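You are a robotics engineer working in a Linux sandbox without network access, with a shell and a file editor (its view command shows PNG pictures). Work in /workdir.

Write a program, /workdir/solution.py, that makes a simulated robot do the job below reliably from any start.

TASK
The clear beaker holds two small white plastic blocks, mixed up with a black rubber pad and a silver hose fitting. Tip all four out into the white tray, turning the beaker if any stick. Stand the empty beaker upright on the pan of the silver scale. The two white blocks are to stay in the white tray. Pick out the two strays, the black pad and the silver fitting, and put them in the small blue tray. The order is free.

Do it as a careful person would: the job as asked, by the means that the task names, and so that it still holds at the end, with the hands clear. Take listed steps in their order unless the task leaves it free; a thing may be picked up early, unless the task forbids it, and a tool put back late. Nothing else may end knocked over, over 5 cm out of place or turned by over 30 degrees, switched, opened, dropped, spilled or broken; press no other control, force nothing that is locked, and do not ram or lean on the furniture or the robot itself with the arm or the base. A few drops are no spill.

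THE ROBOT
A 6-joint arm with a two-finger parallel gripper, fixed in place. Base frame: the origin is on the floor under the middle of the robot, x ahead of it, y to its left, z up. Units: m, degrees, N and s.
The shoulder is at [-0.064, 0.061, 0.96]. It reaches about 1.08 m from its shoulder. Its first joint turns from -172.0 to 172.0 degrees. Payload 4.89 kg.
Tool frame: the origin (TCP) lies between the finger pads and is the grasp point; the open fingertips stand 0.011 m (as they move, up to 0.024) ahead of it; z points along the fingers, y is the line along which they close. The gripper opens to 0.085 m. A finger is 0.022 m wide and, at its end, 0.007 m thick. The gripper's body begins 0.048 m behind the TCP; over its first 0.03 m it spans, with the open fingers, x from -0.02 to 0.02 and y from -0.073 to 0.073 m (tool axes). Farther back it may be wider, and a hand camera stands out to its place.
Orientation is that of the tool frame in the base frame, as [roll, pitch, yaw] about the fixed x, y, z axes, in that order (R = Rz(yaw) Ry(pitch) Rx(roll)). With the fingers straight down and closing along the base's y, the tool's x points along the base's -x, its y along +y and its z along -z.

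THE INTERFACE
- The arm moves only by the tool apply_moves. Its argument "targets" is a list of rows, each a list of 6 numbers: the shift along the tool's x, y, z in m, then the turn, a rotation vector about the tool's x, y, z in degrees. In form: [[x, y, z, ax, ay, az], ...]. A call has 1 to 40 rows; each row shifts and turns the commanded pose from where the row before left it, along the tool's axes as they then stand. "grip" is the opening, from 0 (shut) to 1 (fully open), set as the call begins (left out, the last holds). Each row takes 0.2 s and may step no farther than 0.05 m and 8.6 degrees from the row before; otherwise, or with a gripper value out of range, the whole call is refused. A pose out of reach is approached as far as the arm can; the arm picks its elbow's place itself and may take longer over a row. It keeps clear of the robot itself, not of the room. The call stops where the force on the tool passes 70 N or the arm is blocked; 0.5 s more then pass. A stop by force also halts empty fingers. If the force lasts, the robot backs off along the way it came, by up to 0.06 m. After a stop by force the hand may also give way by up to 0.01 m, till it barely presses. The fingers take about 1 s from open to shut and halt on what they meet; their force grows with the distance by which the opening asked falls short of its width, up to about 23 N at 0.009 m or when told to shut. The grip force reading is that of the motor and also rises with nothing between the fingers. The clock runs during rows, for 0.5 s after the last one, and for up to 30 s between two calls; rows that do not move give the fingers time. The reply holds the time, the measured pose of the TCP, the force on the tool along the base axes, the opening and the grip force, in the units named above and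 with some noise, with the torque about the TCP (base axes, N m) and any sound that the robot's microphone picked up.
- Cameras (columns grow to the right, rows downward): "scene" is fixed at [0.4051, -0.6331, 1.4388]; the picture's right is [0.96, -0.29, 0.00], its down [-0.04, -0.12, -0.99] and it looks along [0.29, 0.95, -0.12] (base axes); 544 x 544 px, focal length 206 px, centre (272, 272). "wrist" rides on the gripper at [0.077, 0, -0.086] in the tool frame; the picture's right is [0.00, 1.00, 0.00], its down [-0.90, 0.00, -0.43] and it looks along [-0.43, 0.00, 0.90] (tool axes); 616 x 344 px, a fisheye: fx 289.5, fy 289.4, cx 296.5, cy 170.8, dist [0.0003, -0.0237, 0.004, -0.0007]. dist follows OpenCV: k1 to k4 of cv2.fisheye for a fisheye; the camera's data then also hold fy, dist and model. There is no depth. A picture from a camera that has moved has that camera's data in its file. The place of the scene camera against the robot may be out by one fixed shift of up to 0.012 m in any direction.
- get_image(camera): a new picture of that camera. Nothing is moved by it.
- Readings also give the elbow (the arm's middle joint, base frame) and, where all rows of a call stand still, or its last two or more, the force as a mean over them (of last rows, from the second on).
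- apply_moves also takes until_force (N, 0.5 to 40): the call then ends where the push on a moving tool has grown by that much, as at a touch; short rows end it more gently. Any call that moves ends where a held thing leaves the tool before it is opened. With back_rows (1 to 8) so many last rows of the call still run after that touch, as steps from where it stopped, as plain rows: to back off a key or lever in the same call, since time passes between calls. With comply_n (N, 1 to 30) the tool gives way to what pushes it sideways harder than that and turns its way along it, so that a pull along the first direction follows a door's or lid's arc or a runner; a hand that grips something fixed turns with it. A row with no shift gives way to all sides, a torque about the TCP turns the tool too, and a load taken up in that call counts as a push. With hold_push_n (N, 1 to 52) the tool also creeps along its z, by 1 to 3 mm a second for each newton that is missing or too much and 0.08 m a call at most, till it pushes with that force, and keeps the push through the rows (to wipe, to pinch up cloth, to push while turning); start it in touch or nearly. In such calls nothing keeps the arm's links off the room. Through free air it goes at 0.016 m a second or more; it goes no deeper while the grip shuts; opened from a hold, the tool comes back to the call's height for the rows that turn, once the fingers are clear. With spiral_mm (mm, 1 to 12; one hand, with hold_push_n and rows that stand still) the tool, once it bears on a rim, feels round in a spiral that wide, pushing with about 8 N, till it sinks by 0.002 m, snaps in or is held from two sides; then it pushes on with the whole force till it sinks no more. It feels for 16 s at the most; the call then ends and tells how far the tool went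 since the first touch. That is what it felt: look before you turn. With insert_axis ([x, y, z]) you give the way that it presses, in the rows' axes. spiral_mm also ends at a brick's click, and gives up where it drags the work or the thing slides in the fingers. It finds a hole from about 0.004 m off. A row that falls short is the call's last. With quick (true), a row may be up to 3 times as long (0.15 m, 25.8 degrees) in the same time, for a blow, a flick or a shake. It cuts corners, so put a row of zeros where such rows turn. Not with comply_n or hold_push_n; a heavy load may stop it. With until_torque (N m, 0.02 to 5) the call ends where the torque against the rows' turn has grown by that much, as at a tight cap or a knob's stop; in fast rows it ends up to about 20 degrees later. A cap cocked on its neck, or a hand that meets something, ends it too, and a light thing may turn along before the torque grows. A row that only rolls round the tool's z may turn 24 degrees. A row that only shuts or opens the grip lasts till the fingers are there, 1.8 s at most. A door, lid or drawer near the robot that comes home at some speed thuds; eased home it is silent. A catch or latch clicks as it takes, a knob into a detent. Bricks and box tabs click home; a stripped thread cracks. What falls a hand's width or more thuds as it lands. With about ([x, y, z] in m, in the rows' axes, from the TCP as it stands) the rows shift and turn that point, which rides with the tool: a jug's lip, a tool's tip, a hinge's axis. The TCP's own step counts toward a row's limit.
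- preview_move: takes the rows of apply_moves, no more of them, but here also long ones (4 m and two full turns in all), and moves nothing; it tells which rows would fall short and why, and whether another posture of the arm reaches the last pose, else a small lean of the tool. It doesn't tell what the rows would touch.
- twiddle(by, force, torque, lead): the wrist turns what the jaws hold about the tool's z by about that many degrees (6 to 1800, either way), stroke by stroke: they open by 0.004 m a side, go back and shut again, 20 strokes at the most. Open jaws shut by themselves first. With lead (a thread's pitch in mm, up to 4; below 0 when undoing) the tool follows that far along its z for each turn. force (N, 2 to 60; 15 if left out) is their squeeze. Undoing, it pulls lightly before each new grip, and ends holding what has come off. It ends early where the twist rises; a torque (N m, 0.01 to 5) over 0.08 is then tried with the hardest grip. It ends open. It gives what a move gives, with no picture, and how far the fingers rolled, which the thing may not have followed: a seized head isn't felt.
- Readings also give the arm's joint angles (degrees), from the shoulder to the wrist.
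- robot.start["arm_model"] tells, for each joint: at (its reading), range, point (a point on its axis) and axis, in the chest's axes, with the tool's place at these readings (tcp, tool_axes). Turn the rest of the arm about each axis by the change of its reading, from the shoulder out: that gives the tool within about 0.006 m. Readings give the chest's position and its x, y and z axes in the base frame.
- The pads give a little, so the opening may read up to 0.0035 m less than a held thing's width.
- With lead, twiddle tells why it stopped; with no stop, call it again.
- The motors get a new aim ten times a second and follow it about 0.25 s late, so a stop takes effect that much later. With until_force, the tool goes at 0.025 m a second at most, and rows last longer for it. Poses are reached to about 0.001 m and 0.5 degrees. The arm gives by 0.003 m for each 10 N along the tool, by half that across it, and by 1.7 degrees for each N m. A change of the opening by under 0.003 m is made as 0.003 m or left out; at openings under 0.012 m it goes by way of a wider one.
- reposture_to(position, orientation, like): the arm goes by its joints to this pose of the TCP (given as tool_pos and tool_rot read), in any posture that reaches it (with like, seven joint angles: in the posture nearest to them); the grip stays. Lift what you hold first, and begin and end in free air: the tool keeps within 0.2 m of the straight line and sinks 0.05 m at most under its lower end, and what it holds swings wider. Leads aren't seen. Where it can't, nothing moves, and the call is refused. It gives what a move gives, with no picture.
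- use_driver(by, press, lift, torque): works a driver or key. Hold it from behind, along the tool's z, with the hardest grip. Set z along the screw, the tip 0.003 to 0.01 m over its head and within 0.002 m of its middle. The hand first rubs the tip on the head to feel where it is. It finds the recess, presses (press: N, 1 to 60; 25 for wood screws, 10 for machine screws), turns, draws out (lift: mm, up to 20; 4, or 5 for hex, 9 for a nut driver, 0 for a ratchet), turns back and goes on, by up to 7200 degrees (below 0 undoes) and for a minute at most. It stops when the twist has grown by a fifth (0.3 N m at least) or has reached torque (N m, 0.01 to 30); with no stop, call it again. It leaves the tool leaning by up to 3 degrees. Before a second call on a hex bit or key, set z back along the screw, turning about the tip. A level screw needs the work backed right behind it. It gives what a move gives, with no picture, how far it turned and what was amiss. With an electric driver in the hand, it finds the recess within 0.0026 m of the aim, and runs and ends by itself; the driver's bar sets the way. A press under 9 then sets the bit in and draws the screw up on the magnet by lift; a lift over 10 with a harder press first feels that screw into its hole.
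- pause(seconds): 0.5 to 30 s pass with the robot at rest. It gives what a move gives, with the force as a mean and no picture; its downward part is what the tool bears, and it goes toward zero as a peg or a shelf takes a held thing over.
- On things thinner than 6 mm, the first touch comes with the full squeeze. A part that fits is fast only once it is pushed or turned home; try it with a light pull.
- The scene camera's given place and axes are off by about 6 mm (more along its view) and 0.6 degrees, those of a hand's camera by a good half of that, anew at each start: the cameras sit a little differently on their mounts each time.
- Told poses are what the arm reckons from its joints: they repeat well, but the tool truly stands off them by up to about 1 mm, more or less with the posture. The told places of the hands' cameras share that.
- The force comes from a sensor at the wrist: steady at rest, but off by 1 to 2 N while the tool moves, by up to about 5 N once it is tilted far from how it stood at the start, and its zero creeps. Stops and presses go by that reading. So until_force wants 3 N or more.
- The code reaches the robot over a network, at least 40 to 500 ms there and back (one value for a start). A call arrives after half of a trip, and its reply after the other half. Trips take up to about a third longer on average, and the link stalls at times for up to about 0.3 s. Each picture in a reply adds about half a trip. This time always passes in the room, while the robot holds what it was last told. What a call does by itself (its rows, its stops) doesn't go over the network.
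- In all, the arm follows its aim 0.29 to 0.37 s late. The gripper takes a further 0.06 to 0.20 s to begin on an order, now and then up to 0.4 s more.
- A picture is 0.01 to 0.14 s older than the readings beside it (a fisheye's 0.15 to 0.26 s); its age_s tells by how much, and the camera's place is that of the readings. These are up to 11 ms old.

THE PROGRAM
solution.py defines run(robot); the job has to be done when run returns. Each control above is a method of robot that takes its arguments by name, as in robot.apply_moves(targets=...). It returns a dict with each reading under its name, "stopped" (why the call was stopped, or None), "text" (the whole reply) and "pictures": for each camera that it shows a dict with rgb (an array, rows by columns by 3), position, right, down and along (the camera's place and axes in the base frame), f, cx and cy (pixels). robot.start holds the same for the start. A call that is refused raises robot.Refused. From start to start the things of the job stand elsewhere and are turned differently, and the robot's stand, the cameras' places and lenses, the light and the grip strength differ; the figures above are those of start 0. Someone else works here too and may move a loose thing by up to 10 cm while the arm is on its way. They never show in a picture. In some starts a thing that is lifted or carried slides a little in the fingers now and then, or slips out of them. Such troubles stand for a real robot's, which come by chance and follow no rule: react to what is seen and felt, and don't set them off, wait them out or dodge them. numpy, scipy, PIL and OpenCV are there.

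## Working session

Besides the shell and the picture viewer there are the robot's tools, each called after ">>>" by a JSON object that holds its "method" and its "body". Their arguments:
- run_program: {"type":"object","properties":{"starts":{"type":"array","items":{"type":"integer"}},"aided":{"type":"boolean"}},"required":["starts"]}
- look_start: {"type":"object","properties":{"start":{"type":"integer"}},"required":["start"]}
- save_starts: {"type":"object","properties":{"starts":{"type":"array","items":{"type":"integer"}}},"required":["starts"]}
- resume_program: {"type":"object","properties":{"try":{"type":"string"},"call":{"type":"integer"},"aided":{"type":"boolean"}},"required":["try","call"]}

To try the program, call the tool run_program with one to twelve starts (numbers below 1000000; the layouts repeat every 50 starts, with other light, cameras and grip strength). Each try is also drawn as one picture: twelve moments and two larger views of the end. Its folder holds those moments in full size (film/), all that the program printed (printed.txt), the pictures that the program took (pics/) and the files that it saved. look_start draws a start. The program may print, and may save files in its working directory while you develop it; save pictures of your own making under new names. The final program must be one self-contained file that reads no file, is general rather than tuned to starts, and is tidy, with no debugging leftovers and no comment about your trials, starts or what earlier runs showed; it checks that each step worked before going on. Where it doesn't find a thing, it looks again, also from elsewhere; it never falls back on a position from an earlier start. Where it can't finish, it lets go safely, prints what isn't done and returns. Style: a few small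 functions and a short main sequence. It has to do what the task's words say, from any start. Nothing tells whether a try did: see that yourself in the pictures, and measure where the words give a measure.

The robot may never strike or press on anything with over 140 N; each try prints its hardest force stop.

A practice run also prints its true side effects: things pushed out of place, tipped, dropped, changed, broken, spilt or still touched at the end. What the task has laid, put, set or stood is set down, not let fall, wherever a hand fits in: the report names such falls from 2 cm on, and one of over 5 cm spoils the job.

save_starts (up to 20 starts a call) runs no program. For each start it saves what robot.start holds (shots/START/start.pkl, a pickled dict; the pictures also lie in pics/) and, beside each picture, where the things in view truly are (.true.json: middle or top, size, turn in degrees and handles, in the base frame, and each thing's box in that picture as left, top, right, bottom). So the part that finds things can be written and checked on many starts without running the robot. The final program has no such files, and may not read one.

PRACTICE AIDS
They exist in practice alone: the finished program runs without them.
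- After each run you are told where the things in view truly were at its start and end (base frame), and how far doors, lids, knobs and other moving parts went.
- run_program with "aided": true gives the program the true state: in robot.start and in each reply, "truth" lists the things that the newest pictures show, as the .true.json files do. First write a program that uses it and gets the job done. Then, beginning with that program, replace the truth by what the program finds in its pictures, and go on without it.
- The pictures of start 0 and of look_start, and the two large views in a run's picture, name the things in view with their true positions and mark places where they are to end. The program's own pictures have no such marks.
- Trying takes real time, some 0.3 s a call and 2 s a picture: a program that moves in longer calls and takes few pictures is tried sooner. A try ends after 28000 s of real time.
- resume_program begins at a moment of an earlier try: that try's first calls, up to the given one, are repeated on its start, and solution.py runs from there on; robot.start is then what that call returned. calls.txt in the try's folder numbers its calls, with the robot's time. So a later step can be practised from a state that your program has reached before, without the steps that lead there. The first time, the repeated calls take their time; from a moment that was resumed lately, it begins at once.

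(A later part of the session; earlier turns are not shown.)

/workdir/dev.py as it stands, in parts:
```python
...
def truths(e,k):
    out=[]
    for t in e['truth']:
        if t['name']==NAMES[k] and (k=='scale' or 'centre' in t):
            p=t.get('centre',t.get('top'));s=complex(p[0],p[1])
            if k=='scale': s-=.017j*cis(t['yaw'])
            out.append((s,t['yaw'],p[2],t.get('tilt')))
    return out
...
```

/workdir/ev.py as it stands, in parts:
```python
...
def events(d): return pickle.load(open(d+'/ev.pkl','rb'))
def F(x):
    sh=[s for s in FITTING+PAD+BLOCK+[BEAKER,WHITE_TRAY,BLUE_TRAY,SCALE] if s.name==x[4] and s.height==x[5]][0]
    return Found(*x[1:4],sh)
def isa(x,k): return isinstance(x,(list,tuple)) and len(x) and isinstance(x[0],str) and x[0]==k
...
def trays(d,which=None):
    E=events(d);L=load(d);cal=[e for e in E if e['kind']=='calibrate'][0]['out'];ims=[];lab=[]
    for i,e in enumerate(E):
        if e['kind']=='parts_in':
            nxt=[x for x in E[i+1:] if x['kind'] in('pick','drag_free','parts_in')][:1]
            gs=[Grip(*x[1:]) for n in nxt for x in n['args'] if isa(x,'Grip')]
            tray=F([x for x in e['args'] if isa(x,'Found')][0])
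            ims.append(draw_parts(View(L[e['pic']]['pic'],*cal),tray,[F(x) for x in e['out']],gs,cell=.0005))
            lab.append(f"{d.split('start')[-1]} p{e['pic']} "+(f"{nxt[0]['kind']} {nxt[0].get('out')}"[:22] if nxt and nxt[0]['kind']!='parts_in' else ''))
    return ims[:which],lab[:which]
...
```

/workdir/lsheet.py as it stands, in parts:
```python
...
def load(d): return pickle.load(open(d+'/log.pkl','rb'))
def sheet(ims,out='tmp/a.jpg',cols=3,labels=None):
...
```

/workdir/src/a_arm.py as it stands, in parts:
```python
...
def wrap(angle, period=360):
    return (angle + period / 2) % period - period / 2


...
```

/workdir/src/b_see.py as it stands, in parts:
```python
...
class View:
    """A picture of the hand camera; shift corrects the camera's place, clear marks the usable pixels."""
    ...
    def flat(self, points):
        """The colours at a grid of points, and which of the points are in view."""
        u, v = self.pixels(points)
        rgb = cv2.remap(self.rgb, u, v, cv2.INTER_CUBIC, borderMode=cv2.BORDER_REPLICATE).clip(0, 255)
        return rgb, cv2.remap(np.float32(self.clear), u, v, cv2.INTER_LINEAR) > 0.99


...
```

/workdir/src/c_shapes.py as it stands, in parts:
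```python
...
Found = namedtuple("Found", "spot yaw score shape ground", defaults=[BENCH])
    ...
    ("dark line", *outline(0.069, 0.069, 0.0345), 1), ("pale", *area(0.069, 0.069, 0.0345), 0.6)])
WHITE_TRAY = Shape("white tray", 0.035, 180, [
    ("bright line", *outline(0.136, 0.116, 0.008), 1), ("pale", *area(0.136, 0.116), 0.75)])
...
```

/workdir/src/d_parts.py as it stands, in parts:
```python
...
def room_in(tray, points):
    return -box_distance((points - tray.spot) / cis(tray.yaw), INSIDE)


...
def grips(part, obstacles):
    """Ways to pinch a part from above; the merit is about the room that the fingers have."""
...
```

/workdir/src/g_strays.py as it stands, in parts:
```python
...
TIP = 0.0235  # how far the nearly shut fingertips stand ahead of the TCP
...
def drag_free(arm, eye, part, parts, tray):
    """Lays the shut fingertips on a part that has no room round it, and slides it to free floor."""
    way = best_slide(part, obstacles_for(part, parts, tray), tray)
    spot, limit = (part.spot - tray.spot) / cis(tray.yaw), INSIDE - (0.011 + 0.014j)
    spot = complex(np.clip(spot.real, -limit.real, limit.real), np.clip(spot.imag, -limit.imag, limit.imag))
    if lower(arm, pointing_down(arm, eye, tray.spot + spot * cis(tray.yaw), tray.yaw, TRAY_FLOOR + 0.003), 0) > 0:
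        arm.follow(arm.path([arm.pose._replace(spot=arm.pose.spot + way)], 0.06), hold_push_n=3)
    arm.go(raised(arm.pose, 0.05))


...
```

>>> {"method": "run_program", "body": {"starts": [1,5,7,9,13,16,22,24,30,36], "aided": true}}

```text
start 1: the program ran to its end; ended at 535 s after 184 calls; force stops 0; side effects: none; picture: runs/008_start1/film.png
truly, at the start (base frame, m): lab beaker middle [0.501, 0.339, 0.847], turned 27.0 degrees; weighing tray middle [0.757, 0.081, 0.817], turned 31.0 degrees; bench scale pan top [0.616, 0.555, 0.818], turned -45.0 degrees; guide block middle [0.494, 0.329, 0.809], turned 27.0 degrees; weighing tray top [0.757, 0.081, 0.804], turned 31.0 degrees; spacer tray middle [0.939, -0.082, 0.807], turned -98.0 degrees
truly, at the end (base frame, m): lab beaker middle [0.614, 0.552, 0.865], turned 45.0 degrees; weighing tray middle [0.789, 0.111, 0.817], turned 41.0 degrees; bench scale pan top [0.616, 0.555, 0.818], turned -45.0 degrees; guide block middle [0.761, 0.081, 0.812], turned -40.0 degrees; weighing tray top [0.789, 0.111, 0.804], turned 41.0 degrees; guide block middle [0.761, 0.061, 0.809], turned 141.0 degrees; spare clamp pad middle [0.809, 0.08, 0.809], turned -54.0 degrees; spacer tray middle [0.939, -0.082, 0.807], turned -98.0 degrees; hose fitting middle [0.775, 0.051, 0.811], turned 147.0 degrees; reset button middle [0.884, 0.184, 0.86], slid to -0.0 (shut 0.0, open 0.004); start button middle [0.925, 0.143, 0.86], slid to -0.0 (shut 0.0, open 0.004); mode dial middle [0.849, 0.255, 0.864], turned to 0.0 degrees (shut 0.0, open 120.0); emergency stop button middle [0.965, 0.194, 0.878], slid to 0.0 (shut 0.0, open 0.008); tester power switch middle [0.8, 0.303, 0.864], turned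 to 60.0 degrees (shut 0.0, open 60.0); print button middle [0.743, 0.4, 0.89], slid to -0.0 (shut 0.0, open 0.004); relay tray middle [1.089, 0.0, 0.809], turned 135.0 degrees
truly, parts that move: reset button slides from 0 (shut) to 4 (open) mm: -0 at the start, -0 to -0 on the way, -0 at the end; emergency stop button slides from 0 (shut) to 8 (open) mm: 0 at the start, 0 to 0 on the way, 0 at the end; mode dial turns from 0 (shut) to 120 (open) degrees: 0 at the start, 0 to 0 on the way, 0 at the end; tester power switch turns from 0 (shut) to 60 (open) degrees: 60 at the start, 60 to 60 on the way, 60 at the end; start button slides from 0 (shut) to 4 (open) mm: -0 at the start, -0 to -0 on the way, -0 at the end; printer switch turns from 0 (shut) to 60 (open) degrees: 60 at the start, 60 to 60 on the way, 60 at the end; print button slides from 0 (shut) to 4 (open) mm: -0 at the start, -0 to -0 on the way, -0 at the end; alcohol dispenser dish slides from 0 (shut) to 12 (open) mm: -0 at the start, -0 to -0 on the way, -0 at the end
the fingers did not get down beside a stray
the fingers did not get down beside a stray
the fingers did not get down beside a stray
the fingers did not get down beside a stray
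the fingers did not get down beside a stray
Not done: left: {'pad', 'fitting'}

start 5: the program ran to its end; ended at 518 s after 191 calls; force stops 0; side effects: none; picture: runs/008_start5/film.png
truly, at the start (base frame, m): lab beaker middle [0.542, 0.176, 0.847], turned 141.0 degrees; weighing tray middle [0.634, 0.008, 0.817], turned 127.0 degrees; bench scale pan top [0.521, 0.493, 0.818], turned -45.0 degrees; guide block middle [0.554, 0.173, 0.809], turned 141.0 degrees; weighing tray top [0.634, 0.008, 0.804], turned 127.0 degrees; guide block middle [0.533, 0.161, 0.809], turned 141.0 degrees; spacer tray middle [0.964, -0.18, 0.807], turned 83.0 degrees; hose fitting middle [0.536, 0.191, 0.815], turned 141.0 degrees; printer switch middle [0.708, 0.375, 0.895], turned to 60.0 degrees (shut 0.0, open 60.0); tester power switch middle [0.8, 0.232, 0.864], turned to 60.0 degrees (shut 0.0, open 60.0); bench scale tare button middle [0.486, 0.38, 0.819], slid to -0.0 (shut 0.0, open 0.002); mode dial middle [0.849, 0.184, 0.864], turned to 0.0 degrees (shut 0.0, open 120.0)
truly, at the end (base frame, m): lab beaker middle [0.521, 0.491, 0.865], turned -167.0 degrees; weighing tray middle [0.634, 0.009, 0.817], turned 127.0 degrees; bench scale pan top [0.521, 0.493, 0.818], turned -45.0 degrees; guide block middle [0.61, -0.02, 0.809], turned 149.0 degrees; weighing tray top [0.634, 0.009, 0.804], turned 127.0 degrees; guide block middle [0.658, -0.012, 0.809], turned -157.0 degrees; spare clamp pad middle [0.609, -0.038, 0.819], turned -149.0 degrees; spacer tray middle [0.964, -0.18, 0.807], turned 83.0 degrees; hose fitting middle [0.623, 0.034, 0.811], turned 2.0 degrees; mode dial middle [0.849, 0.184, 0.864], turned to 0.0 degrees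 (shut 0.0, open 120.0); emergency stop button middle [0.965, 0.124, 0.878], slid to 0.0 (shut 0.0, open 0.008); bench scale tare button middle [0.486, 0.38, 0.819], slid to -0.0 (shut 0.0, open 0.002)
truly, parts that move: printer switch turns from 0 (shut) to 60 (open) degrees: 60 at the start, 60 to 60 on the way, 60 at the end; tester power switch turns from 0 (shut) to 60 (open) degrees: 60 at the start, 60 to 60 on the way, 60 at the end; bench scale tare button slides from 0 (shut) to 2 (open) mm: -0 at the start, -0 to -0 on the way, -0 at the end; mode dial turns from 0 (shut) to 120 (open) degrees: 0 at the start, 0 to 0 on the way, 0 at the end; print button slides from 0 (shut) to 4 (open) mm: -0 at the start, -0 to -0 on the way, -0 at the end; emergency stop button slides from 0 (shut) to 8 (open) mm: 0 at the start, 0 to 0 on the way, 0 at the end; start button slides from 0 (shut) to 4 (open) mm: -0 at the start, -0 to -0 on the way, -0 at the end; reset button slides from 0 (shut) to 4 (open) mm: -0 at the start, -0 to -0 on the way, -0 at the end
the fingers did not close on a stray alone
the fingers did not close on a stray alone
the fingers did not close on a stray alone
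the fingers did not close on a stray alone
the fingers did not close on a stray alone
Not done: left: {'pad', 'fitting'}

start 7: the program ran to its end; ended at 529 s after 189 calls; force stops 0; side effects: weigh tray was pushed out of place; picture: runs/008_start7/film.png
truly, at the start (base frame, m): lab beaker middle [0.741, 0.163, 0.847], turned -50.0 degrees; weighing tray middle [0.871, -0.158, 0.817], turned -51.0 degrees; bench scale pan top [0.575, 0.547, 0.818], turned -45.0 degrees; weighing tray top [0.871, -0.158, 0.804], turned -51.0 degrees; spacer tray middle [0.996, -0.281, 0.807], turned -83.0 degrees
truly, at the end (base frame, m): lab beaker middle [0.573, 0.543, 0.865], turned -17.0 degrees; weighing tray middle [0.9, -0.113, 0.817], turned -50.0 degrees; bench scale pan top [0.575, 0.547, 0.818], turned -45.0 degrees; guide block middle [0.873, -0.115, 0.812], turned -138.0 degrees; weighing tray top [0.9, -0.113, 0.804], turned -50.0 degrees; guide block middle [0.851, -0.087, 0.813], turned 52.0 degrees; spare clamp pad middle [0.922, -0.16, 0.809], turned -176.0 degrees; spacer tray middle [0.996, -0.281, 0.807], turned -83.0 degrees; hose fitting middle [0.883, -0.14, 0.811], turned 150.0 degrees; start button middle [0.96, 0.107, 0.86], slid to -0.0 (shut 0.0, open 0.004); relay tray middle [1.124, -0.035, 0.809], turned 135.0 degrees; plug-in relay middle [1.153, -0.042, 0.81], turned 135.0 degrees; emergency stop button middle [1.001, 0.159, 0.878], slid to 0.0 (shut 0.0, open 0.008); mode dial middle [0.884, 0.219, 0.864], turned to 0.0 degrees (shut 0.0, open 120.0); empty-socket board middle [1.245, -0.156, 0.81], turned 135.0 degrees; rework tray middle [1.287, -0.198, 0.811], turned 135.0 degrees
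truly, parts that move: bench scale tare button slides from 0 (shut) to 2 (open) mm: -0 at the start, -0 to -0 on the way, -0 at the end; start button slides from 0 (shut) to 4 (open) mm: -0 at the start, -0 to -0 on the way, -0 at the end; reset button slides from 0 (shut) to 4 (open) mm: -0 at the start, -0 to -0 on the way, -0 at the end; alcohol dispenser dish slides from 0 (shut) to 12 (open) mm: -0 at the start, -0 to -0 on the way, -0 at the end; printer switch turns from 0 (shut) to 60 (open) degrees: 60 at the start, 60 to 60 on the way, 60 at the end; print button slides from 0 (shut) to 4 (open) mm: -0 at the start, -0 to -0 on the way, -0 at the end; tester power switch turns from 0 (shut) to 60 (open) degrees: 60 at the start, 60 to 60 on the way, 60 at the end; emergency stop button slides from 0 (shut) to 8 (open) mm: 0 at the start, 0 to 0 on the way, 0 at the end
the fingers did not close on a stray alone
the fingers did not close on a stray alone
the fingers did not close on a stray alone
the fingers did not close on a stray alone
Not done: left: {'fitting', 'pad'}

start 9: the program ran to its end; ended at 321 s after 116 calls; force stops 0; side effects: none; picture: runs/008_start9/film.png
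truly, at the start (base frame, m): lab beaker middle [0.754, 0.078, 0.847], turned -22.0 degrees; weighing tray middle [0.87, -0.06, 0.817], turned -63.0 degrees; bench scale pan top [0.653, 0.518, 0.818], turned -45.0 degrees; weighing tray top [0.87, -0.06, 0.804], turned -63.0 degrees; spacer tray middle [0.948, -0.235, 0.807], turned -90.0 degrees
truly, at the end (base frame, m): lab beaker middle [0.655, 0.517, 0.865], turned 11.0 degrees; weighing tray middle [0.871, -0.06, 0.817], turned -63.0 degrees; guide block middle [0.874, -0.096, 0.813], turned 53.0 degrees; weighing tray top [0.871, -0.06, 0.804], turned -63.0 degrees; guide block middle [0.834, -0.081, 0.809], turned 52.0 degrees; spare clamp pad middle [0.965, -0.235, 0.809], turned -92.0 degrees; spacer tray middle [0.947, -0.235, 0.807], turned -89.0 degrees; hose fitting middle [0.928, -0.236, 0.811], turned 85.0 degrees; start button middle [0.96, 0.107, 0.86], slid to -0.0 (shut 0.0, open 0.004); reset button middle [0.919, 0.148, 0.86], slid to -0.0 (shut 0.0, open 0.004); emergency stop button middle [1.001, 0.159, 0.878], slid to 0.0 (shut 0.0, open 0.008); mode dial middle [0.884, 0.219, 0.864], turned to 0.0 degrees (shut 0.0, open 120.0); plug-in relay middle [1.096, -0.028, 0.81], turned 135.0 degrees; tester power switch middle [0.836, 0.267, 0.864], turned to 60.0 degrees (shut 0.0, open 60.0); relay tray middle [1.124, -0.035, 0.809], turned 135.0 degrees; plug-in relay middle [1.153, -0.042, 0.81], turned 135.0 degrees
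truly, parts that move: emergency stop button slides from 0 (shut) to 8 (open) mm: 0 at the start, 0 to 0 on the way, 0 at the end; start button slides from 0 (shut) to 4 (open) mm: -0 at the start, -0 to -0 on the way, -0 at the end; reset button slides from 0 (shut) to 4 (open) mm: -0 at the start, -0 to -0 on the way, -0 at the end; printer switch turns from 0 (shut) to 60 (open) degrees: 60 at the start, 60 to 60 on the way, 60 at the end; print button slides from 0 (shut) to 4 (open) mm: -0 at the start, -0 to -0 on the way, -0 at the end; alcohol dispenser dish slides from 0 (shut) to 12 (open) mm: -0 at the start, -0 to -0 on the way, -0 at the end; tester power switch turns from 0 (shut) to 60 (open) degrees: 60 at the start, 60 to 60 on the way, 60 at the end; mode dial turns from 0 (shut) to 120 (open) degrees: 0 at the start, 0 to 0 on the way, 0 at the end

start 13: the program ran to its end; ended at 470 s after 177 calls; force stops 0; side effects: none; picture: runs/008_start13/film.png
truly, at the start (base frame, m): lab beaker middle [0.749, 0.028, 0.847], turned -120.0 degrees; weighing tray middle [0.822, 0.143, 0.817], turned -39.0 degrees; bench scale pan top [0.655, 0.586, 0.818], turned -45.0 degrees; weighing tray top [0.822, 0.143, 0.804], turned -39.0 degrees; spacer tray middle [1.061, -0.229, 0.807], turned -114.0 degrees; bench scale tare button middle [0.621, 0.474, 0.819], slid to -0.0 (shut 0.0, open 0.002); printer switch middle [0.743, 0.482, 0.895], turned to 60.0 degrees (shut 0.0, open 60.0); tester power switch middle [0.836, 0.338, 0.864], turned to 60.0 degrees (shut 0.0, open 60.0); mode dial middle [0.884, 0.29, 0.864], turned to 0.0 degrees (shut 0.0, open 120.0)
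truly, at the end (base frame, m): lab beaker middle [0.659, 0.587, 0.865], turned -76.0 degrees; weighing tray middle [0.819, 0.145, 0.817], turned -39.0 degrees; bench scale pan top [0.655, 0.586, 0.818], turned -45.0 degrees; guide block middle [0.764, 0.152, 0.813], turned -142.0 degrees; weighing tray top [0.819, 0.145, 0.804], turned -39.0 degrees; guide block middle [0.842, 0.121, 0.813], turned -84.0 degrees; spare clamp pad middle [1.063, -0.224, 0.809], turned 35.0 degrees; spacer tray middle [1.061, -0.23, 0.807], turned -115.0 degrees; hose fitting middle [1.092, -0.236, 0.811], turned -99.0 degrees; reset button middle [0.919, 0.219, 0.86], slid to -0.0 (shut 0.0, open 0.004); mode dial middle [0.884, 0.29, 0.864], turned to 0.0 degrees (shut 0.0, open 120.0); start button middle [0.96, 0.178, 0.86], slid to -0.0 (shut 0.0, open 0.004); tester power switch middle [0.836, 0.338, 0.864], turned to 60.0 degrees (shut 0.0, open 60.0); emergency stop button middle [1.001, 0.23, 0.878], slid to 0.0 (shut 0.0, open 0.008); print button middle [0.779, 0.435, 0.89], slid to -0.0 (shut 0.0, open 0.004); printer switch middle [0.743, 0.482, 0.895], turned to 60.0 degrees (shut 0.0, open 60.0)
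truly, parts that move: bench scale tare button slides from 0 (shut) to 2 (open) mm: -0 at the start, -0 to -0 on the way, -0 at the end; printer switch turns from 0 (shut) to 60 (open) degrees: 60 at the start, 60 to 60 on the way, 60 at the end; tester power switch turns from 0 (shut) to 60 (open) degrees: 60 at the start, 60 to 60 on the way, 60 at the end; mode dial turns from 0 (shut) to 120 (open) degrees: 0 at the start, 0 to 0 on the way, 0 at the end; start button slides from 0 (shut) to 4 (open) mm: -0 at the start, -0 to -0 on the way, -0 at the end; alcohol dispenser dish slides from 0 (shut) to 12 (open) mm: -0 at the start, -0 to -0 on the way, -0 at the end; print button slides from 0 (shut) to 4 (open) mm: -0 at the start, -0 to -0 on the way, -0 at the end; reset button slides from 0 (shut) to 4 (open) mm: -0 at the start, -0 to -0 on the way, -0 at the end
a stray did not arrive in the blue tray
Not done: left: {'pad'}

start 16: the program ran to its end; ended at 295 s after 113 calls; force stops 0; side effects: none; picture: runs/008_start16/film.png
truly, at the start (base frame, m): lab beaker middle [0.588, 0.085, 0.847], turned 123.0 degrees; weighing tray middle [0.548, -0.296, 0.817], turned 68.0 degrees; bench scale pan top [0.828, 0.335, 0.818], turned -90.0 degrees; weighing tray top [0.548, -0.296, 0.804], turned 68.0 degrees; spacer tray middle [0.528, -0.543, 0.807], turned 84.0 degrees
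truly, at the end (base frame, m): lab beaker middle [0.827, 0.334, 0.865], turned 150.0 degrees; weighing tray middle [0.548, -0.296, 0.817], turned 68.0 degrees; bench scale pan top [0.828, 0.335, 0.818], turned -90.0 degrees; guide block middle [0.516, -0.277, 0.812], turned -120.0 degrees; weighing tray top [0.548, -0.296, 0.804], turned 68.0 degrees; guide block middle [0.539, -0.288, 0.809], turned -85.0 degrees; spare clamp pad middle [0.509, -0.544, 0.809], turned -75.0 degrees; spacer tray middle [0.528, -0.543, 0.807], turned 84.0 degrees; hose fitting middle [0.558, -0.553, 0.811], turned -129.0 degrees; start button middle [0.755, -0.203, 0.86], slid to -0.0 (shut 0.0, open 0.004); reset button middle [0.755, -0.145, 0.86], slid to -0.0 (shut 0.0, open 0.004); plug-in relay middle [0.755, -0.395, 0.81], turned 90.0 degrees; emergency stop button middle [0.82, -0.195, 0.878], slid to 0.0 (shut 0.0, open 0.008); relay tray middle [0.77, -0.42, 0.809], turned 90.0 degrees; mode dial middle [0.78, -0.07, 0.864], turned to 0.0 degrees (shut 0.0, open 120.0); plug-in relay middle [0.785, -0.445, 0.81], turned 90.0 degrees
truly, parts that move: start button slides from 0 (shut) to 4 (open) mm: -0 at the start, -0 to -0 on the way, -0 at the end; reset button slides from 0 (shut) to 4 (open) mm: -0 at the start, -0 to -0 on the way, -0 at the end; tester power switch turns from 0 (shut) to 60 (open) degrees: 60 at the start, 60 to 60 on the way, 60 at the end; mode dial turns from 0 (shut) to 120 (open) degrees: 0 at the start, 0 to 0 on the way, 0 at the end; print button slides from 0 (shut) to 4 (open) mm: -0 at the start, -0 to -0 on the way, -0 at the end; printer switch turns from 0 (shut) to 60 (open) degrees: 60 at the start, 60 to 60 on the way, 60 at the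 end; alcohol dispenser dish slides from 0 (shut) to 12 (open) mm: -0 at the start, -0 to -0 on the way, -0 at the end; bench scale tare button slides from 0 (shut) to 2 (open) mm: -0 at the start, -0 to -0 on the way, -0 at the end

start 22: the program ran to its end; ended at 154 s after 58 calls; force stops 0; side effects: beaker tipped; beaker is still touched; picture: runs/008_start22/film.png
truly, at the start (base frame, m): lab beaker middle [0.383, -0.302, 0.847], turned 101.0 degrees; weighing tray middle [0.209, -0.562, 0.817], turned -163.0 degrees; bench scale pan top [0.832, -0.339, 0.818], turned -135.0 degrees; weighing tray top [0.209, -0.562, 0.804], turned -163.0 degrees; spacer tray middle [0.086, -0.811, 0.807], turned 125.0 degrees; hose fitting middle [0.388, -0.287, 0.815], turned 101.0 degrees; reset button middle [0.431, -0.636, 0.86], slid to -0.0 (shut 0.0, open 0.004); mode dial middle [0.502, -0.601, 0.864], turned to 0.0 degrees (shut 0.0, open 120.0); tester power switch middle [0.55, -0.553, 0.864], turned to 60.0 degrees (shut 0.0, open 60.0); start button middle [0.39, -0.677, 0.86], slid to -0.0 (shut 0.0, open 0.004); emergency stop button middle [0.442, -0.718, 0.878], slid to 0.0 (shut 0.0, open 0.008); print button middle [0.647, -0.496, 0.89], slid to -0.0 (shut 0.0, open 0.004); printer switch middle [0.694, -0.46, 0.895], turned to 60.0 degrees (shut 0.0, open 60.0)
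truly, at the end (base frame, m): lab beaker middle [0.245, -0.561, 0.935], turned 159.0 degrees; weighing tray middle [0.209, -0.562, 0.817], turned -163.0 degrees; bench scale pan top [0.832, -0.339, 0.818], turned -135.0 degrees; spacer tray middle [0.086, -0.811, 0.807], turned 125.0 degrees; hose fitting middle [0.2, -0.559, 0.811], turned 178.0 degrees; start button middle [0.39, -0.677, 0.86], slid to -0.0 (shut 0.0, open 0.004); reset button middle [0.431, -0.636, 0.86], slid to -0.0 (shut 0.0, open 0.004); emergency stop button middle [0.442, -0.718, 0.878], slid to 0.0 (shut 0.0, open 0.008); plug-in relay middle [0.255, -0.813, 0.81], turned 45.0 degrees; mode dial middle [0.502, -0.601, 0.864], turned to 0.0 degrees (shut 0.0, open 120.0); relay tray middle [0.247, -0.841, 0.809], turned 45.0 degrees; tester power switch middle [0.55, -0.553, 0.864], turned to 60.0 degrees (shut 0.0, open 60.0); plug-in relay middle [0.24, -0.87, 0.81], turned 45.0 degrees; print button middle [0.647, -0.496, 0.89], slid to -0.0 (shut 0.0, open 0.004); empty-socket board middle [0.127, -0.962, 0.81], turned 45.0 degrees
truly, parts that move: reset button slides from 0 (shut) to 4 (open) mm: -0 at the start, -0 to -0 on the way, -0 at the end; mode dial turns from 0 (shut) to 120 (open) degrees: 0 at the start, 0 to 0 on the way, 0 at the end; tester power switch turns from 0 (shut) to 60 (open) degrees: 60 at the start, 60 to 60 on the way, 60 at the end; start button slides from 0 (shut) to 4 (open) mm: -0 at the start, -0 to -0 on the way, -0 at the end; emergency stop button slides from 0 (shut) to 8 (open) mm: 0 at the start, 0 to 0 on the way, 0 at the end; print button slides from 0 (shut) to 4 (open) mm: -0 at the start, -0 to -0 on the way, -0 at the end; printer switch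 turns from 0 (shut) to 60 (open) degrees: 60 at the start, 60 to 60 on the way, 60 at the end; outer clamp bar turns from 0 (shut) to 88 (open) degrees: 0 at the start, 0 to 0 on the way, 0 at the end
the arm fell short
Not done: the arm fell short
Traceback (most recent call last):
  File "solution.py", line 780, in run
    try: _run(_Robot(robot))
         ~~~~^^^^^^^^^^^^^^^
  File "solution.py", line 724, in run
    arm.go(raised(arm.pose, 0.1))
    ~~~~~~^^^^^^^^^^^^^^^^^^^^^^^
  File "solution.py", line 112, in go
    raise Trouble(self.reading["stopped"] or "the arm fell short")
<run_path>.Trouble: the arm fell short

start 24: the program ran to its end; ended at 275 s after 114 calls; force stops 0; side effects: none; picture: runs/008_start24/film.png
truly, at the start (base frame, m): lab beaker middle [0.547, 0.397, 0.847], turned 70.0 degrees; weighing tray middle [0.672, 0.16, 0.817], turned -23.0 degrees; bench scale pan top [0.438, 0.763, 0.818], turned -45.0 degrees; weighing tray top [0.672, 0.16, 0.804], turned -23.0 degrees; spacer tray middle [0.906, 0.083, 0.807], turned 66.0 degrees
truly, at the end (base frame, m): lab beaker middle [0.437, 0.758, 0.865], turned 94.0 degrees; weighing tray middle [0.672, 0.16, 0.817], turned -23.0 degrees; bench scale pan top [0.438, 0.763, 0.818], turned -45.0 degrees; guide block middle [0.674, 0.118, 0.809], turned 7.0 degrees; weighing tray top [0.672, 0.16, 0.804], turned -23.0 degrees; guide block middle [0.632, 0.157, 0.809], turned 68.0 degrees; spare clamp pad middle [0.93, 0.076, 0.819], turned 130.0 degrees; spacer tray middle [0.906, 0.083, 0.807], turned 65.0 degrees; hose fitting middle [0.885, 0.091, 0.811], turned 15.0 degrees; start button middle [0.819, 0.32, 0.86], slid to -0.0 (shut 0.0, open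 0.004); reset button middle [0.778, 0.361, 0.86], slid to -0.0 (shut 0.0, open 0.004); mode dial middle [0.742, 0.431, 0.864], turned to 0.0 degrees (shut 0.0, open 120.0); emergency stop button middle [0.859, 0.371, 0.878], slid to 0.0 (shut 0.0, open 0.008); tester power switch middle [0.694, 0.479, 0.864], turned to 60.0 degrees (shut 0.0, open 60.0); plug-in relay middle [0.955, 0.184, 0.81], turned 135.0 degrees; relay tray middle [0.983, 0.177, 0.809], turned 135.0 degrees
truly, parts that move: start button slides from 0 (shut) to 4 (open) mm: -0 at the start, -0 to -0 on the way, -0 at the end; emergency stop button slides from 0 (shut) to 8 (open) mm: 0 at the start, 0 to 0 on the way, 0 at the end; reset button slides from 0 (shut) to 4 (open) mm: -0 at the start, -0 to -0 on the way, -0 at the end; outer toggle clamp turns from 0 (shut) to 58 (open) degrees: -0 at the start, -0 to -0 on the way, -0 at the end; mode dial turns from 0 (shut) to 120 (open) degrees: 0 at the start, 0 to 0 on the way, 0 at the end; alcohol dispenser dish slides from 0 (shut) to 12 (open) mm: -0 at the start, -0 to -0 on the way, -0 at the end; tester power switch turns from 0 (shut) to 60 (open) degrees: 60 at the start, 60 to 60 on the way, 60 at the end; bench scale tare button slides from 0 (shut) to 2 (open) mm: -0 at the start, -0 to -0 on the way, -0 at the end

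start 30: the program ran to its end; ended at 313 s after 116 calls; force stops 0; side effects: none; picture: runs/008_start30/film.png
truly, at the start (base frame, m): lab beaker middle [0.568, 0.201, 0.847], turned -81.0 degrees; weighing tray middle [0.689, 0.012, 0.817], turned -19.0 degrees; bench scale pan top [0.571, 0.53, 0.818], turned -45.0 degrees; weighing tray top [0.689, 0.012, 0.804], turned -19.0 degrees; spacer tray middle [1.044, -0.327, 0.807], turned -148.0 degrees
truly, at the end (base frame, m): lab beaker middle [0.566, 0.528, 0.865], turned -45.0 degrees; weighing tray middle [0.689, 0.012, 0.817], turned -19.0 degrees; bench scale pan top [0.571, 0.53, 0.818], turned -45.0 degrees; guide block middle [0.708, -0.021, 0.809], turned -168.0 degrees; weighing tray top [0.689, 0.012, 0.804], turned -19.0 degrees; guide block middle [0.689, -0.025, 0.813], turned -89.0 degrees; spare clamp pad middle [1.04, -0.315, 0.809], turned 85.0 degrees; spacer tray middle [1.043, -0.329, 0.807], turned -149.0 degrees; hose fitting middle [1.062, -0.348, 0.811], turned 84.0 degrees; tester power switch middle [0.836, 0.197, 0.864], turned to 60.0 degrees (shut 0.0, open 60.0); mode dial middle [0.884, 0.148, 0.864], turned to 0.0 degrees (shut 0.0, open 120.0); reset button middle [0.919, 0.078, 0.86], slid to -0.0 (shut 0.0, open 0.004); print button middle [0.779, 0.293, 0.89], slid to -0.0 (shut 0.0, open 0.004); start button middle [0.96, 0.037, 0.86], slid to -0.0 (shut 0.0, open 0.004); printer switch middle [0.743, 0.34, 0.895], turned to 60.0 degrees (shut 0.0, open 60.0); emergency stop button middle [1.001, 0.088, 0.878], slid to 0.0 (shut 0.0, open 0.008)
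truly, parts that move: printer switch turns from 0 (shut) to 60 (open) degrees: 60 at the start, 60 to 60 on the way, 60 at the end; bench scale tare button slides from 0 (shut) to 2 (open) mm: -0 at the start, -0 to -0 on the way, -0 at the end; emergency stop button slides from 0 (shut) to 8 (open) mm: 0 at the start, 0 to 0 on the way, 0 at the end; mode dial turns from 0 (shut) to 120 (open) degrees: 0 at the start, 0 to 0 on the way, 0 at the end; start button slides from 0 (shut) to 4 (open) mm: -0 at the start, -0 to -0 on the way, -0 at the end; reset button slides from 0 (shut) to 4 (open) mm: -0 at the start, -0 to -0 on the way, -0 at the end; alcohol dispenser dish slides from 0 (shut) to 12 (open) mm: -0 at the start, -0 to -0 on the way, -0 at the end; print button slides from 0 (shut) to 4 (open) mm: -0 at the start, -0 to -0 on the way, -0 at the end

start 36: the program ran to its end; ended at 319 s after 126 calls; force stops 0; side effects: none; picture: runs/008_start36/film.png
truly, at the start (base frame, m): lab beaker middle [0.548, 0.283, 0.847], turned -174.0 degrees; weighing tray middle [0.853, -0.057, 0.817], turned -164.0 degrees; bench scale pan top [0.669, 0.573, 0.818], turned -45.0 degrees; weighing tray top [0.853, -0.057, 0.804], turned -164.0 degrees; spacer tray middle [1.047, -0.116, 0.807], turned 22.0 degrees
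truly, at the end (base frame, m): lab beaker middle [0.671, 0.572, 0.865], turned -156.0 degrees; weighing tray middle [0.853, -0.056, 0.817], turned -164.0 degrees; bench scale pan top [0.669, 0.573, 0.818], turned -45.0 degrees; guide block middle [0.869, -0.035, 0.812], turned 38.0 degrees; weighing tray top [0.853, -0.056, 0.804], turned -164.0 degrees; guide block middle [0.853, -0.093, 0.809], turned 170.0 degrees; spare clamp pad middle [1.062, -0.133, 0.819], turned -59.0 degrees; spacer tray middle [1.046, -0.115, 0.807], turned 22.0 degrees; hose fitting middle [1.045, -0.097, 0.811], turned -86.0 degrees; start button middle [0.996, 0.143, 0.86], slid to -0.0 (shut 0.0, open 0.004); reset button middle [0.955, 0.184, 0.86], slid to -0.0 (shut 0.0, open 0.004); mode dial middle [0.919, 0.255, 0.864], turned to 0.0 degrees (shut 0.0, open 120.0); emergency stop button middle [1.036, 0.194, 0.878], slid to 0.0 (shut 0.0, open 0.008); plug-in relay middle [1.131, 0.007, 0.81], turned 135.0 degrees; tester power switch middle [0.871, 0.303, 0.864], turned to 60.0 degrees (shut 0.0, open 60.0); relay tray middle [1.16, 0.0, 0.809], turned 135.0 degrees
truly, parts that move: reset button slides from 0 (shut) to 4 (open) mm: -0 at the start, -0 to -0 on the way, -0 at the end; emergency stop button slides from 0 (shut) to 8 (open) mm: 0 at the start, 0 to 0 on the way, 0 at the end; mode dial turns from 0 (shut) to 120 (open) degrees: 0 at the start, 0 to 0 on the way, 0 at the end; tester power switch turns from 0 (shut) to 60 (open) degrees: 60 at the start, 60 to 60 on the way, 60 at the end; start button slides from 0 (shut) to 4 (open) mm: -0 at the start, -0 to -0 on the way, -0 at the end; printer switch turns from 0 (shut) to 60 (open) degrees: 60 at the start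, 60 to 60 on the way, 60 at the end; alcohol dispenser dish slides from 0 (shut) to 12 (open) mm: -0 at the start, -0 to -0 on the way, -0 at the end; bench scale tare button slides from 0 (shut) to 2 (open) mm: -0 at the start, -0 to -0 on the way, -0 at the end
```

```bash
cd /workdir
python ev.py p runs/008_start{1,5,7} > /dev/null; python - <<'E'
from ev import *
for s in (1,5,7):
    E=events(f'runs/008_start{s}')
    print(s,[ (round(e['tool_pos'][2],4),round(e['width']*1000,1)) for e in E if e['kind']=='move' and e['at'].endswith('pick/grip')][:6], [(round(e['tool_pos'][2],4)) for e in E if e['kind']=='move' and 'pick/lower/feel' in e['at']][:6])
E=events('runs/008_start22')
for e in [e for e in E if e['kind']=='move'][-8:]: print(e['n'],e['at'],e['rows'],e['tool_pos'],e['tool_rot'],e['joint angles'],e['text'][:300])
import glob
for d in sorted(glob.glob('runs/008_*')):
    print(d[9:],[(e['name'],e['pic'],round(float(e['out'][0][2]),2) if e['out'] else None) for e in events(d) if e.get('assisted')],[round(e['out'],2) if not isinstance(e['out'],str) else 'SLID' for e in events(d) if e['kind']=='slide_in_hand'],[round(e['out']*1e6) for e in events(d) if e['kind']=='count_in_blue'])
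ims=[];lab=[]
for s in (1,5,7):
    a,b=trays(f'runs/008_start{s}',5);ims+=a;lab+=b
sheet(ims,'tmp/a.jpg',5,lab)
E
```

```text
1 [] [0.8525, 0.8525, 0.8334, 0.8336, 0.8336]
5 [(0.8296, 16.1), (0.8296, 22.0), (0.8291, 16.1), (0.8291, 22.4), (0.8291, 16.1), (0.8291, 22.4)] [0.8296, 0.8292, 0.8291, 0.8298, 0.8289]
7 [(0.8294, 16.1), (0.8295, 22.4), (0.8289, 16.1), (0.8289, 22.4), (0.8293, 16.1), (0.8293, 22.4)] [0.8295, 0.8289, 0.8293, 0.8292]
50 persist/pour/slide_in_hand/view/picture 1 [0.262, -0.5599, 0.9683] [180.0, 0.0, 0.1] [-83.2, 16.5, 0.0, 97.1, 113.6, 90.0, 96.7] 
52 persist/pour/go/follow 13 [0.2385, -0.5598, 0.8905] [179.8, -44.9, 0.4] [-103.0, 22.3, 0.0, 111.0, 120.5, 46.6, 71.5] 
53 persist/pour/go/follow 40 [0.2303, -0.5604, 0.8696] [179.9, -61.2, -0.1] [-108.1, 28.6, 0.0, 111.0, 110.4, 33.5, 56.2] 
54 persist/pour/go/follow 40 [0.2248, -0.5603, 0.8903] [179.8, -78.2, 0.4] [-111.0, 33.4, 0.0, 104.0, 77.5, 24.2, 27.8] 
55 persist/pour/go/follow 5 [0.224, -0.5601, 0.8941] [179.5, -80.1, 0.3] [-111.3, 33.9, 0.0, 103.1, 72.9, 23.2, 23.9] 
56 persist/pour/go/follow 15 [0.2268, -0.5603, 0.9274] [-179.6, -74.0, 0.0] [-110.4, 27.7, 0.0, 104.7, 81.3, 26.0, 36.0] 
57 persist/let_go/go/follow 2 [0.2267, -0.5603, 0.9273] [-179.6, -74.1, 0.0] [-110.4, 27.7, 0.0, 104.7, 81.2, 26.0, 35.9] 
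58 go/follow 4 [0.2267, -0.5603, 0.9273] [-179.6, -74.1, 0.0] [-110.4, 27.7, 0.0, 104.7, 81.2, 26.0, 35.9] 
start1 [] [1.47, 1.03] []
start13 [] [0.98, 0.95] [0, 266, 434, 464]
start16 [] [0.93, 0.78] [11, 282, 290, 477]
start22 [] [1.21, 1.0] []
start24 [] [0.78, 1.2] [0, 150, 148, 407]
start30 [] [1.25, 1.13] [0, 273, 265, 464]
start36 [] [1.3, 1.31] [0, 149, 153, 406]
start5 [] [1.09, 1.16] []
start7 [] [0.61, 0.71] []
start9 [] [1.13, 1.01] [0, 205, 206, 470]
```

View /workdir/tmp/a.jpg

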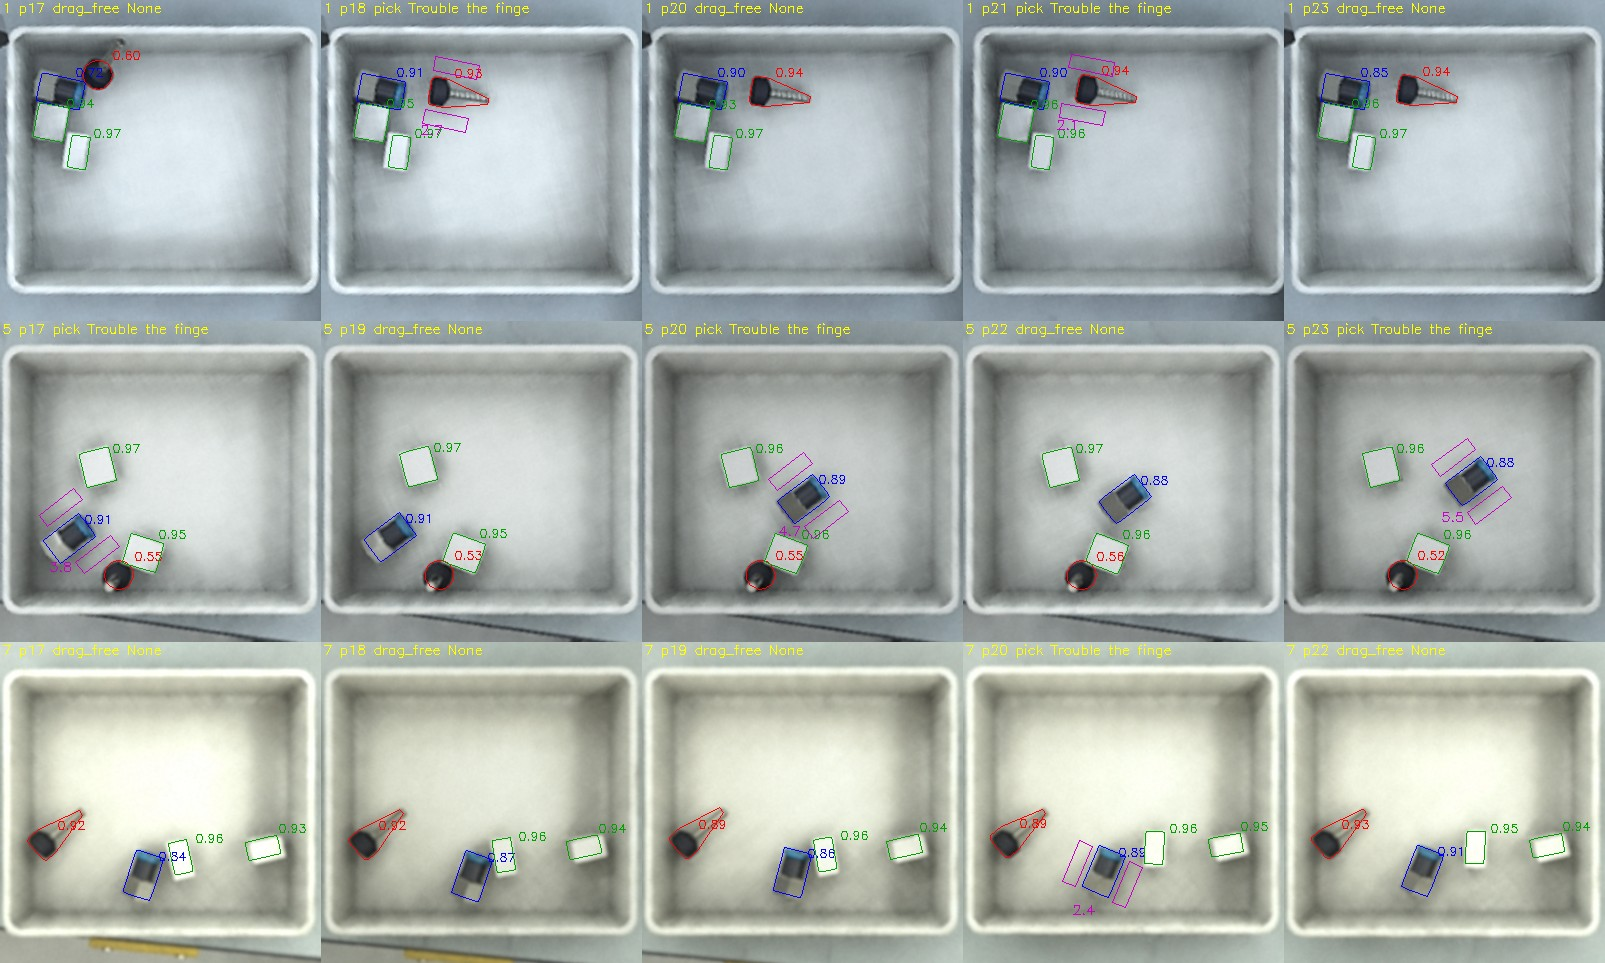

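```bash
cd /workdir && python - <<'E'
from ev import *
import glob
for d in sorted(glob.glob('runs/00[78]_*')):
    E=events(d);L=load(d);pic=0
    for i,e in enumerate(E):
        if e['kind'] in('pick','drag_free'):
            T=truths(L[e['pic']],'white tray')[0];tray=Found(T[0],T[1],1,WHITE_TRAY)
            m=[x for x in E[i:] if x['kind']=='move' and 'lower/feel' in x['at']][0]
            R=Rotation.from_euler('xyz',m['tool_rot'],degrees=True);p=np.array(m['tool_pos'])
            c=p+R.apply([[x,y*(m['width']/2+.007),TIP] for x in(-.011,.011) for y in(-1,1)]);c=c[:,0]+1j*c[:,1]
            mid=p+R.apply([[x,y*(m['width']/2+.014),TIP] for x in(-.011,.011) for y in(-1,1)]);mid=mid[:,0]+1j*mid[:,1]
            nx=[l for l in L[e['pic']+1:] if truths(l,'white tray')]
            T2=truths(nx[0],'white tray')[0] if nx else T
            o=f"{d[5:]} {e['kind'][:4]} wall {room_in(tray,c).min()*1000:.1f}/{room_in(tray,mid).min()*1000:.1f} tipz {(p[2]-TIP-.804)*1000:.1f} traymoved {abs(T2[0]-T[0])*1000:.0f}"
            if e['kind']=='drag_free':
                nm=[x for x in e['args'] if isa(x,'Found')][0][4];a=truths(L[e['pic']],nm)[0][0];b=truths(nx[0],nm)[0][0]
                m2=E[E.index(m)+1] if False else [x for x in E[i:] if x['kind']=='move' and 'hold_push_n' in x['opt']][0]
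                w=np.array(m2['tool_pos'])-p;w=complex(w[0],w[1])
                o+=f" {nm} way {abs(w)*1000:.0f} off-axis {wrap(np.angle(w,deg=True)-[x for x in e['args'] if isa(x,'Found')][0][2]):.0f} moved {abs(b-a)*1000:.0f}"
            if e['kind']=='drag_free' and d[5:8]=='008' or room_in(tray,mid).min()<.006: print(o)
E
```

```text
Traceback (most recent call last):
  File "<stdin>", line 8, in <module>
IndexError: list index out of range
```

```bash
cd /workdir && cat > t_drag.py <<'E'
from ev import *
for d in sys.argv[1:]:
    E=events(d);L=load(d);pic=0
    for i,e in enumerate(E):
        if e['kind'] in('pick','drag_free') and truths(L[e['pic']],'white tray'):
            T=truths(L[e['pic']],'white tray')[0];tray=Found(T[0],T[1],1,WHITE_TRAY)
            m=[x for x in E[i:] if x['kind']=='move' and 'feel' in x['at']][0]
            R=Rotation.from_euler('xyz',m['tool_rot'],degrees=True);p=np.array(m['tool_pos'])
            c=p+R.apply([[x,y*(m['width']/2+.007),TIP] for x in(-.011,.011) for y in(-1,1)]);c=c[:,0]+1j*c[:,1]
            mid=p+R.apply([[x,y*(m['width']/2+.014),TIP] for x in(-.011,.011) for y in(-1,1)]);mid=mid[:,0]+1j*mid[:,1]
            nx=[l for l in L[e['pic']+1:] if truths(l,'white tray')]
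            T2=truths(nx[0],'white tray')[0] if nx else T
            o=f"{d[5:]} {e['kind'][:4]} wall {room_in(tray,c).min()*1000:.1f}/{room_in(tray,mid).min()*1000:.1f} tipz {(p[2]-TIP-.804)*1000:.1f} traymoved {abs(T2[0]-T[0])*1000:.0f}"
            if e['kind']=='drag_free' and nx:
                f=[x for x in e['args'] if isa(x,'Found')][0];nm=f[4];a=truths(L[e['pic']],nm);b=truths(nx[0],nm)
                m2=E[E.index(m)+1]
                w=np.array(m2['tool_pos'])-p;w=complex(w[0],w[1])
                o+=f" {nm}{f[5]*1000:.0f} way {abs(w)*1000:.0f} off-axis {wrap(np.angle(w,deg=True)-f[2]):.0f} moved {abs(b[0][0]-a[0][0])*1000 if a and b else -1:.0f}"
            if e['kind']=='drag_free' or room_in(tray,mid).min()<.006: print(o)
E
python t_drag.py runs/008_* runs/007_start20
```

```text
008_start1 drag wall 3.2/3.1 tipz 14.1 traymoved 0 pad9 way 25 off-axis 60 moved 21
008_start1 pick wall 3.6/-3.3 tipz 25.0 traymoved 0
008_start1 drag wall 9.2/9.2 tipz 14.7 traymoved 13 pad6 way 49 off-axis 1 moved 16
008_start1 pick wall 2.9/-4.0 tipz 25.0 traymoved 0
008_start1 drag wall 8.8/8.8 tipz 14.7 traymoved 25 pad6 way 49 off-axis 1 moved 29
008_start1 pick wall 5.3/3.8 tipz 5.9 traymoved 0
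008_start1 drag wall 8.7/8.7 tipz 14.7 traymoved 1 pad6 way 48 off-axis 0 moved 2
008_start1 pick wall 5.8/4.4 tipz 6.1 traymoved 0
008_start1 drag wall 8.2/8.2 tipz 14.7 traymoved 5 pad6 way 50 off-axis 0 moved 9
008_start1 pick wall 6.1/4.7 tipz 6.1 traymoved 0
008_start13 drag wall 7.9/7.9 tipz 14.0 traymoved 1 fitting7 way 15 off-axis -90 moved 1
008_start13 drag wall 6.3/6.3 tipz 14.1 traymoved 1 fitting7 way 14 off-axis -78 moved 8
008_start13 pick wall 3.8/-1.6 tipz 1.3 traymoved 0
008_start13 drag wall 9.3/9.3 tipz 18.2 traymoved 0 pad6 way 35 off-axis -30 moved 2
008_start13 drag wall 10.8/10.8 tipz 17.9 traymoved 3 pad6 way 34 off-axis -46 moved 3
008_start13 drag wall 12.0/12.0 tipz 18.0 traymoved 1 pad6 way 35 off-axis -44 moved 3
008_start13 drag wall 11.1/11.0 tipz 18.2 traymoved 0 pad6 way 49 off-axis -31 moved 7
008_start13 pick wall 6.7/-0.3 tipz 2.0 traymoved 1
008_start16 pick wall 7.8/5.5 tipz 1.5 traymoved 1
008_start16 pick wall 5.3/0.2 tipz 1.5 traymoved 1
008_start24 pick wall 5.8/3.2 tipz 1.4 traymoved 0
008_start30 pick wall 6.2/4.4 tipz 2.0 traymoved 0
008_start36 drag wall 9.2/8.6 tipz 14.9 traymoved 0 fitting7 way 25 off-axis 150 moved 26
008_start36 pick wall 10.1/3.1 tipz 1.3 traymoved 2
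008_start5 pick wall 5.3/1.0 tipz 2.1 traymoved 0
008_start5 drag wall 14.0/7.0 tipz 14.1 traymoved 1 fitting7 way 50 off-axis 15 moved 49
008_start5 drag wall 34.9/34.9 tipz 14.0 traymoved 0 fitting7 way 15 off-axis -1 moved 15
008_start5 drag wall 43.2/38.5 tipz 13.5 traymoved 0 fitting7 way 14 off-axis -2 moved 15
008_start5 drag wall 33.8/26.8 tipz 14.1 traymoved 0 fitting7 way 15 off-axis 178 moved 15
008_start5 drag wall 41.5/38.0 tipz 14.1 traymoved 0
008_start7 drag wall 9.3/9.3 tipz 14.1 traymoved 6 fitting7 way 51 off-axis -0 moved 9
008_start7 drag wall 9.3/9.2 tipz 14.0 traymoved 6 fitting7 way 50 off-axis -15 moved 8
008_start7 drag wall 11.2/11.2 tipz 14.1 traymoved 11 fitting7 way 49 off-axis 1 moved 12
008_start7 pick wall 4.8/2.0 tipz 2.0 traymoved 0
008_start7 drag wall 12.3/12.2 tipz 14.2 traymoved 12 fitting7 way 49 off-axis -0 moved 14
008_start7 pick wall 5.0/2.6 tipz 1.4 traymoved 0
008_start7 drag wall 14.6/14.5 tipz 13.9 traymoved 9 fitting7 way 49 off-axis 0 moved 10
008_start7 pick wall 5.7/2.0 tipz 1.8 traymoved 0
008_start7 drag wall 16.2/16.1 tipz 14.1 traymoved 9 fitting7 way 50 off-axis -0 moved 11
008_start7 pick wall 4.9/2.5 tipz 1.7 traymoved 0
008_start9 pick wall 5.7/-1.0 tipz 1.3 traymoved 0
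007_start20 drag wall 2.4/-3.4 tipz 14.4 traymoved 1 pad6 way 30 off-axis 1 moved 0
007_start20 pick wall 4.6/-0.8 tipz 1.8 traymoved 0
```

```bash
cd /workdir
cat > t_land.py <<'E'
from ev import *
for d in sys.argv[1:]:
    E=events(d);L=load(d)
    P=[e for e in E if e['kind']=='parts_in'][:1]
    if not P: continue
    e=L[P[0]['pic']];T=truths(e,'white tray')[0];tray=Found(T[0],T[1],1,WHITE_TRAY)
    m=[x for x in E if x['kind']=='move' and 'pour/slide_in_hand' in x['at']][-1]
    x=Rotation.from_euler('xyz',m['tool_rot'],degrees=True).apply([-1,0,0]);h=complex(x[0],x[1]);h/=abs(h)
    o=f"{d[5:]} dir{wrap(np.angle(h,deg=True)-T[1],180):.0f} "
    for k in('fitting','pad','block'):
        for t in truths(e,k):
            q=(t[0]-T[0])/h*1000;o+=f" {k[0]}({q.real:.0f},{q.imag:.0f})w{room_in(tray,np.array(t[0]))*1000:.0f}z{(t[2]-.804)*1000:.0f}"
    parts=[F(x) for x in P[0]['out']];tr=F([x for x in P[0]['args'] if isa(x,'Found')][0])
    print(o,'merits',[round(max(g.merit for g in grips(p,parts,tr))*1000,1) for p in parts if p.shape.name!='block'] if grips.__code__.co_argcount==3 else '')
E
python t_land.py runs/00[78]_*; python - <<'E'
from ev import *
d='runs/008_start1';a,b=trays(d);ims=a[5:8];lab=b[5:8]
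d='runs/008_start24';L=load(d);cal=[e for e in events(d) if e['kind']=='calibrate'][0]['out']
e=[e for e in L if 'deliver' in e['tag'] and e['width']<.03][0];print(e['width'])
y,z=np.meshgrid(np.arange(-160,161)*.00025,.03-np.arange(321)*.00025)
P=e['p']+np.dstack([np.full_like(y,.009),y,z])@e['R'].T
im=View(e['pic'],*cal).flat(P)[0];im=np.ascontiguousarray((255*(im/255)**.6).astype(np.uint8))
for k in range(0,321,40): im[k,::4]=(255,0,0);im[::4,k]=(255,0,0)
ims.append(im);lab.append('10mm grid')
sheet(ims,'tmp/a.jpg',4,lab)
E
```

```text
0.0144Traceback (most recent call last):
  File "/workdir/t_land.py", line 7, in <module>
    m=[x for x in E if x['kind']=='move' and 'pour/slide_in_hand' in x['at']][-1]
      ~~~~~~~~~~~~~~~~~~~~~~~~~~~~~~~~~~~~~~~~~~~~~~~~~~~~~~~~~~~~~~~~~~~~~~~^^^^
IndexError: list index out of range
```

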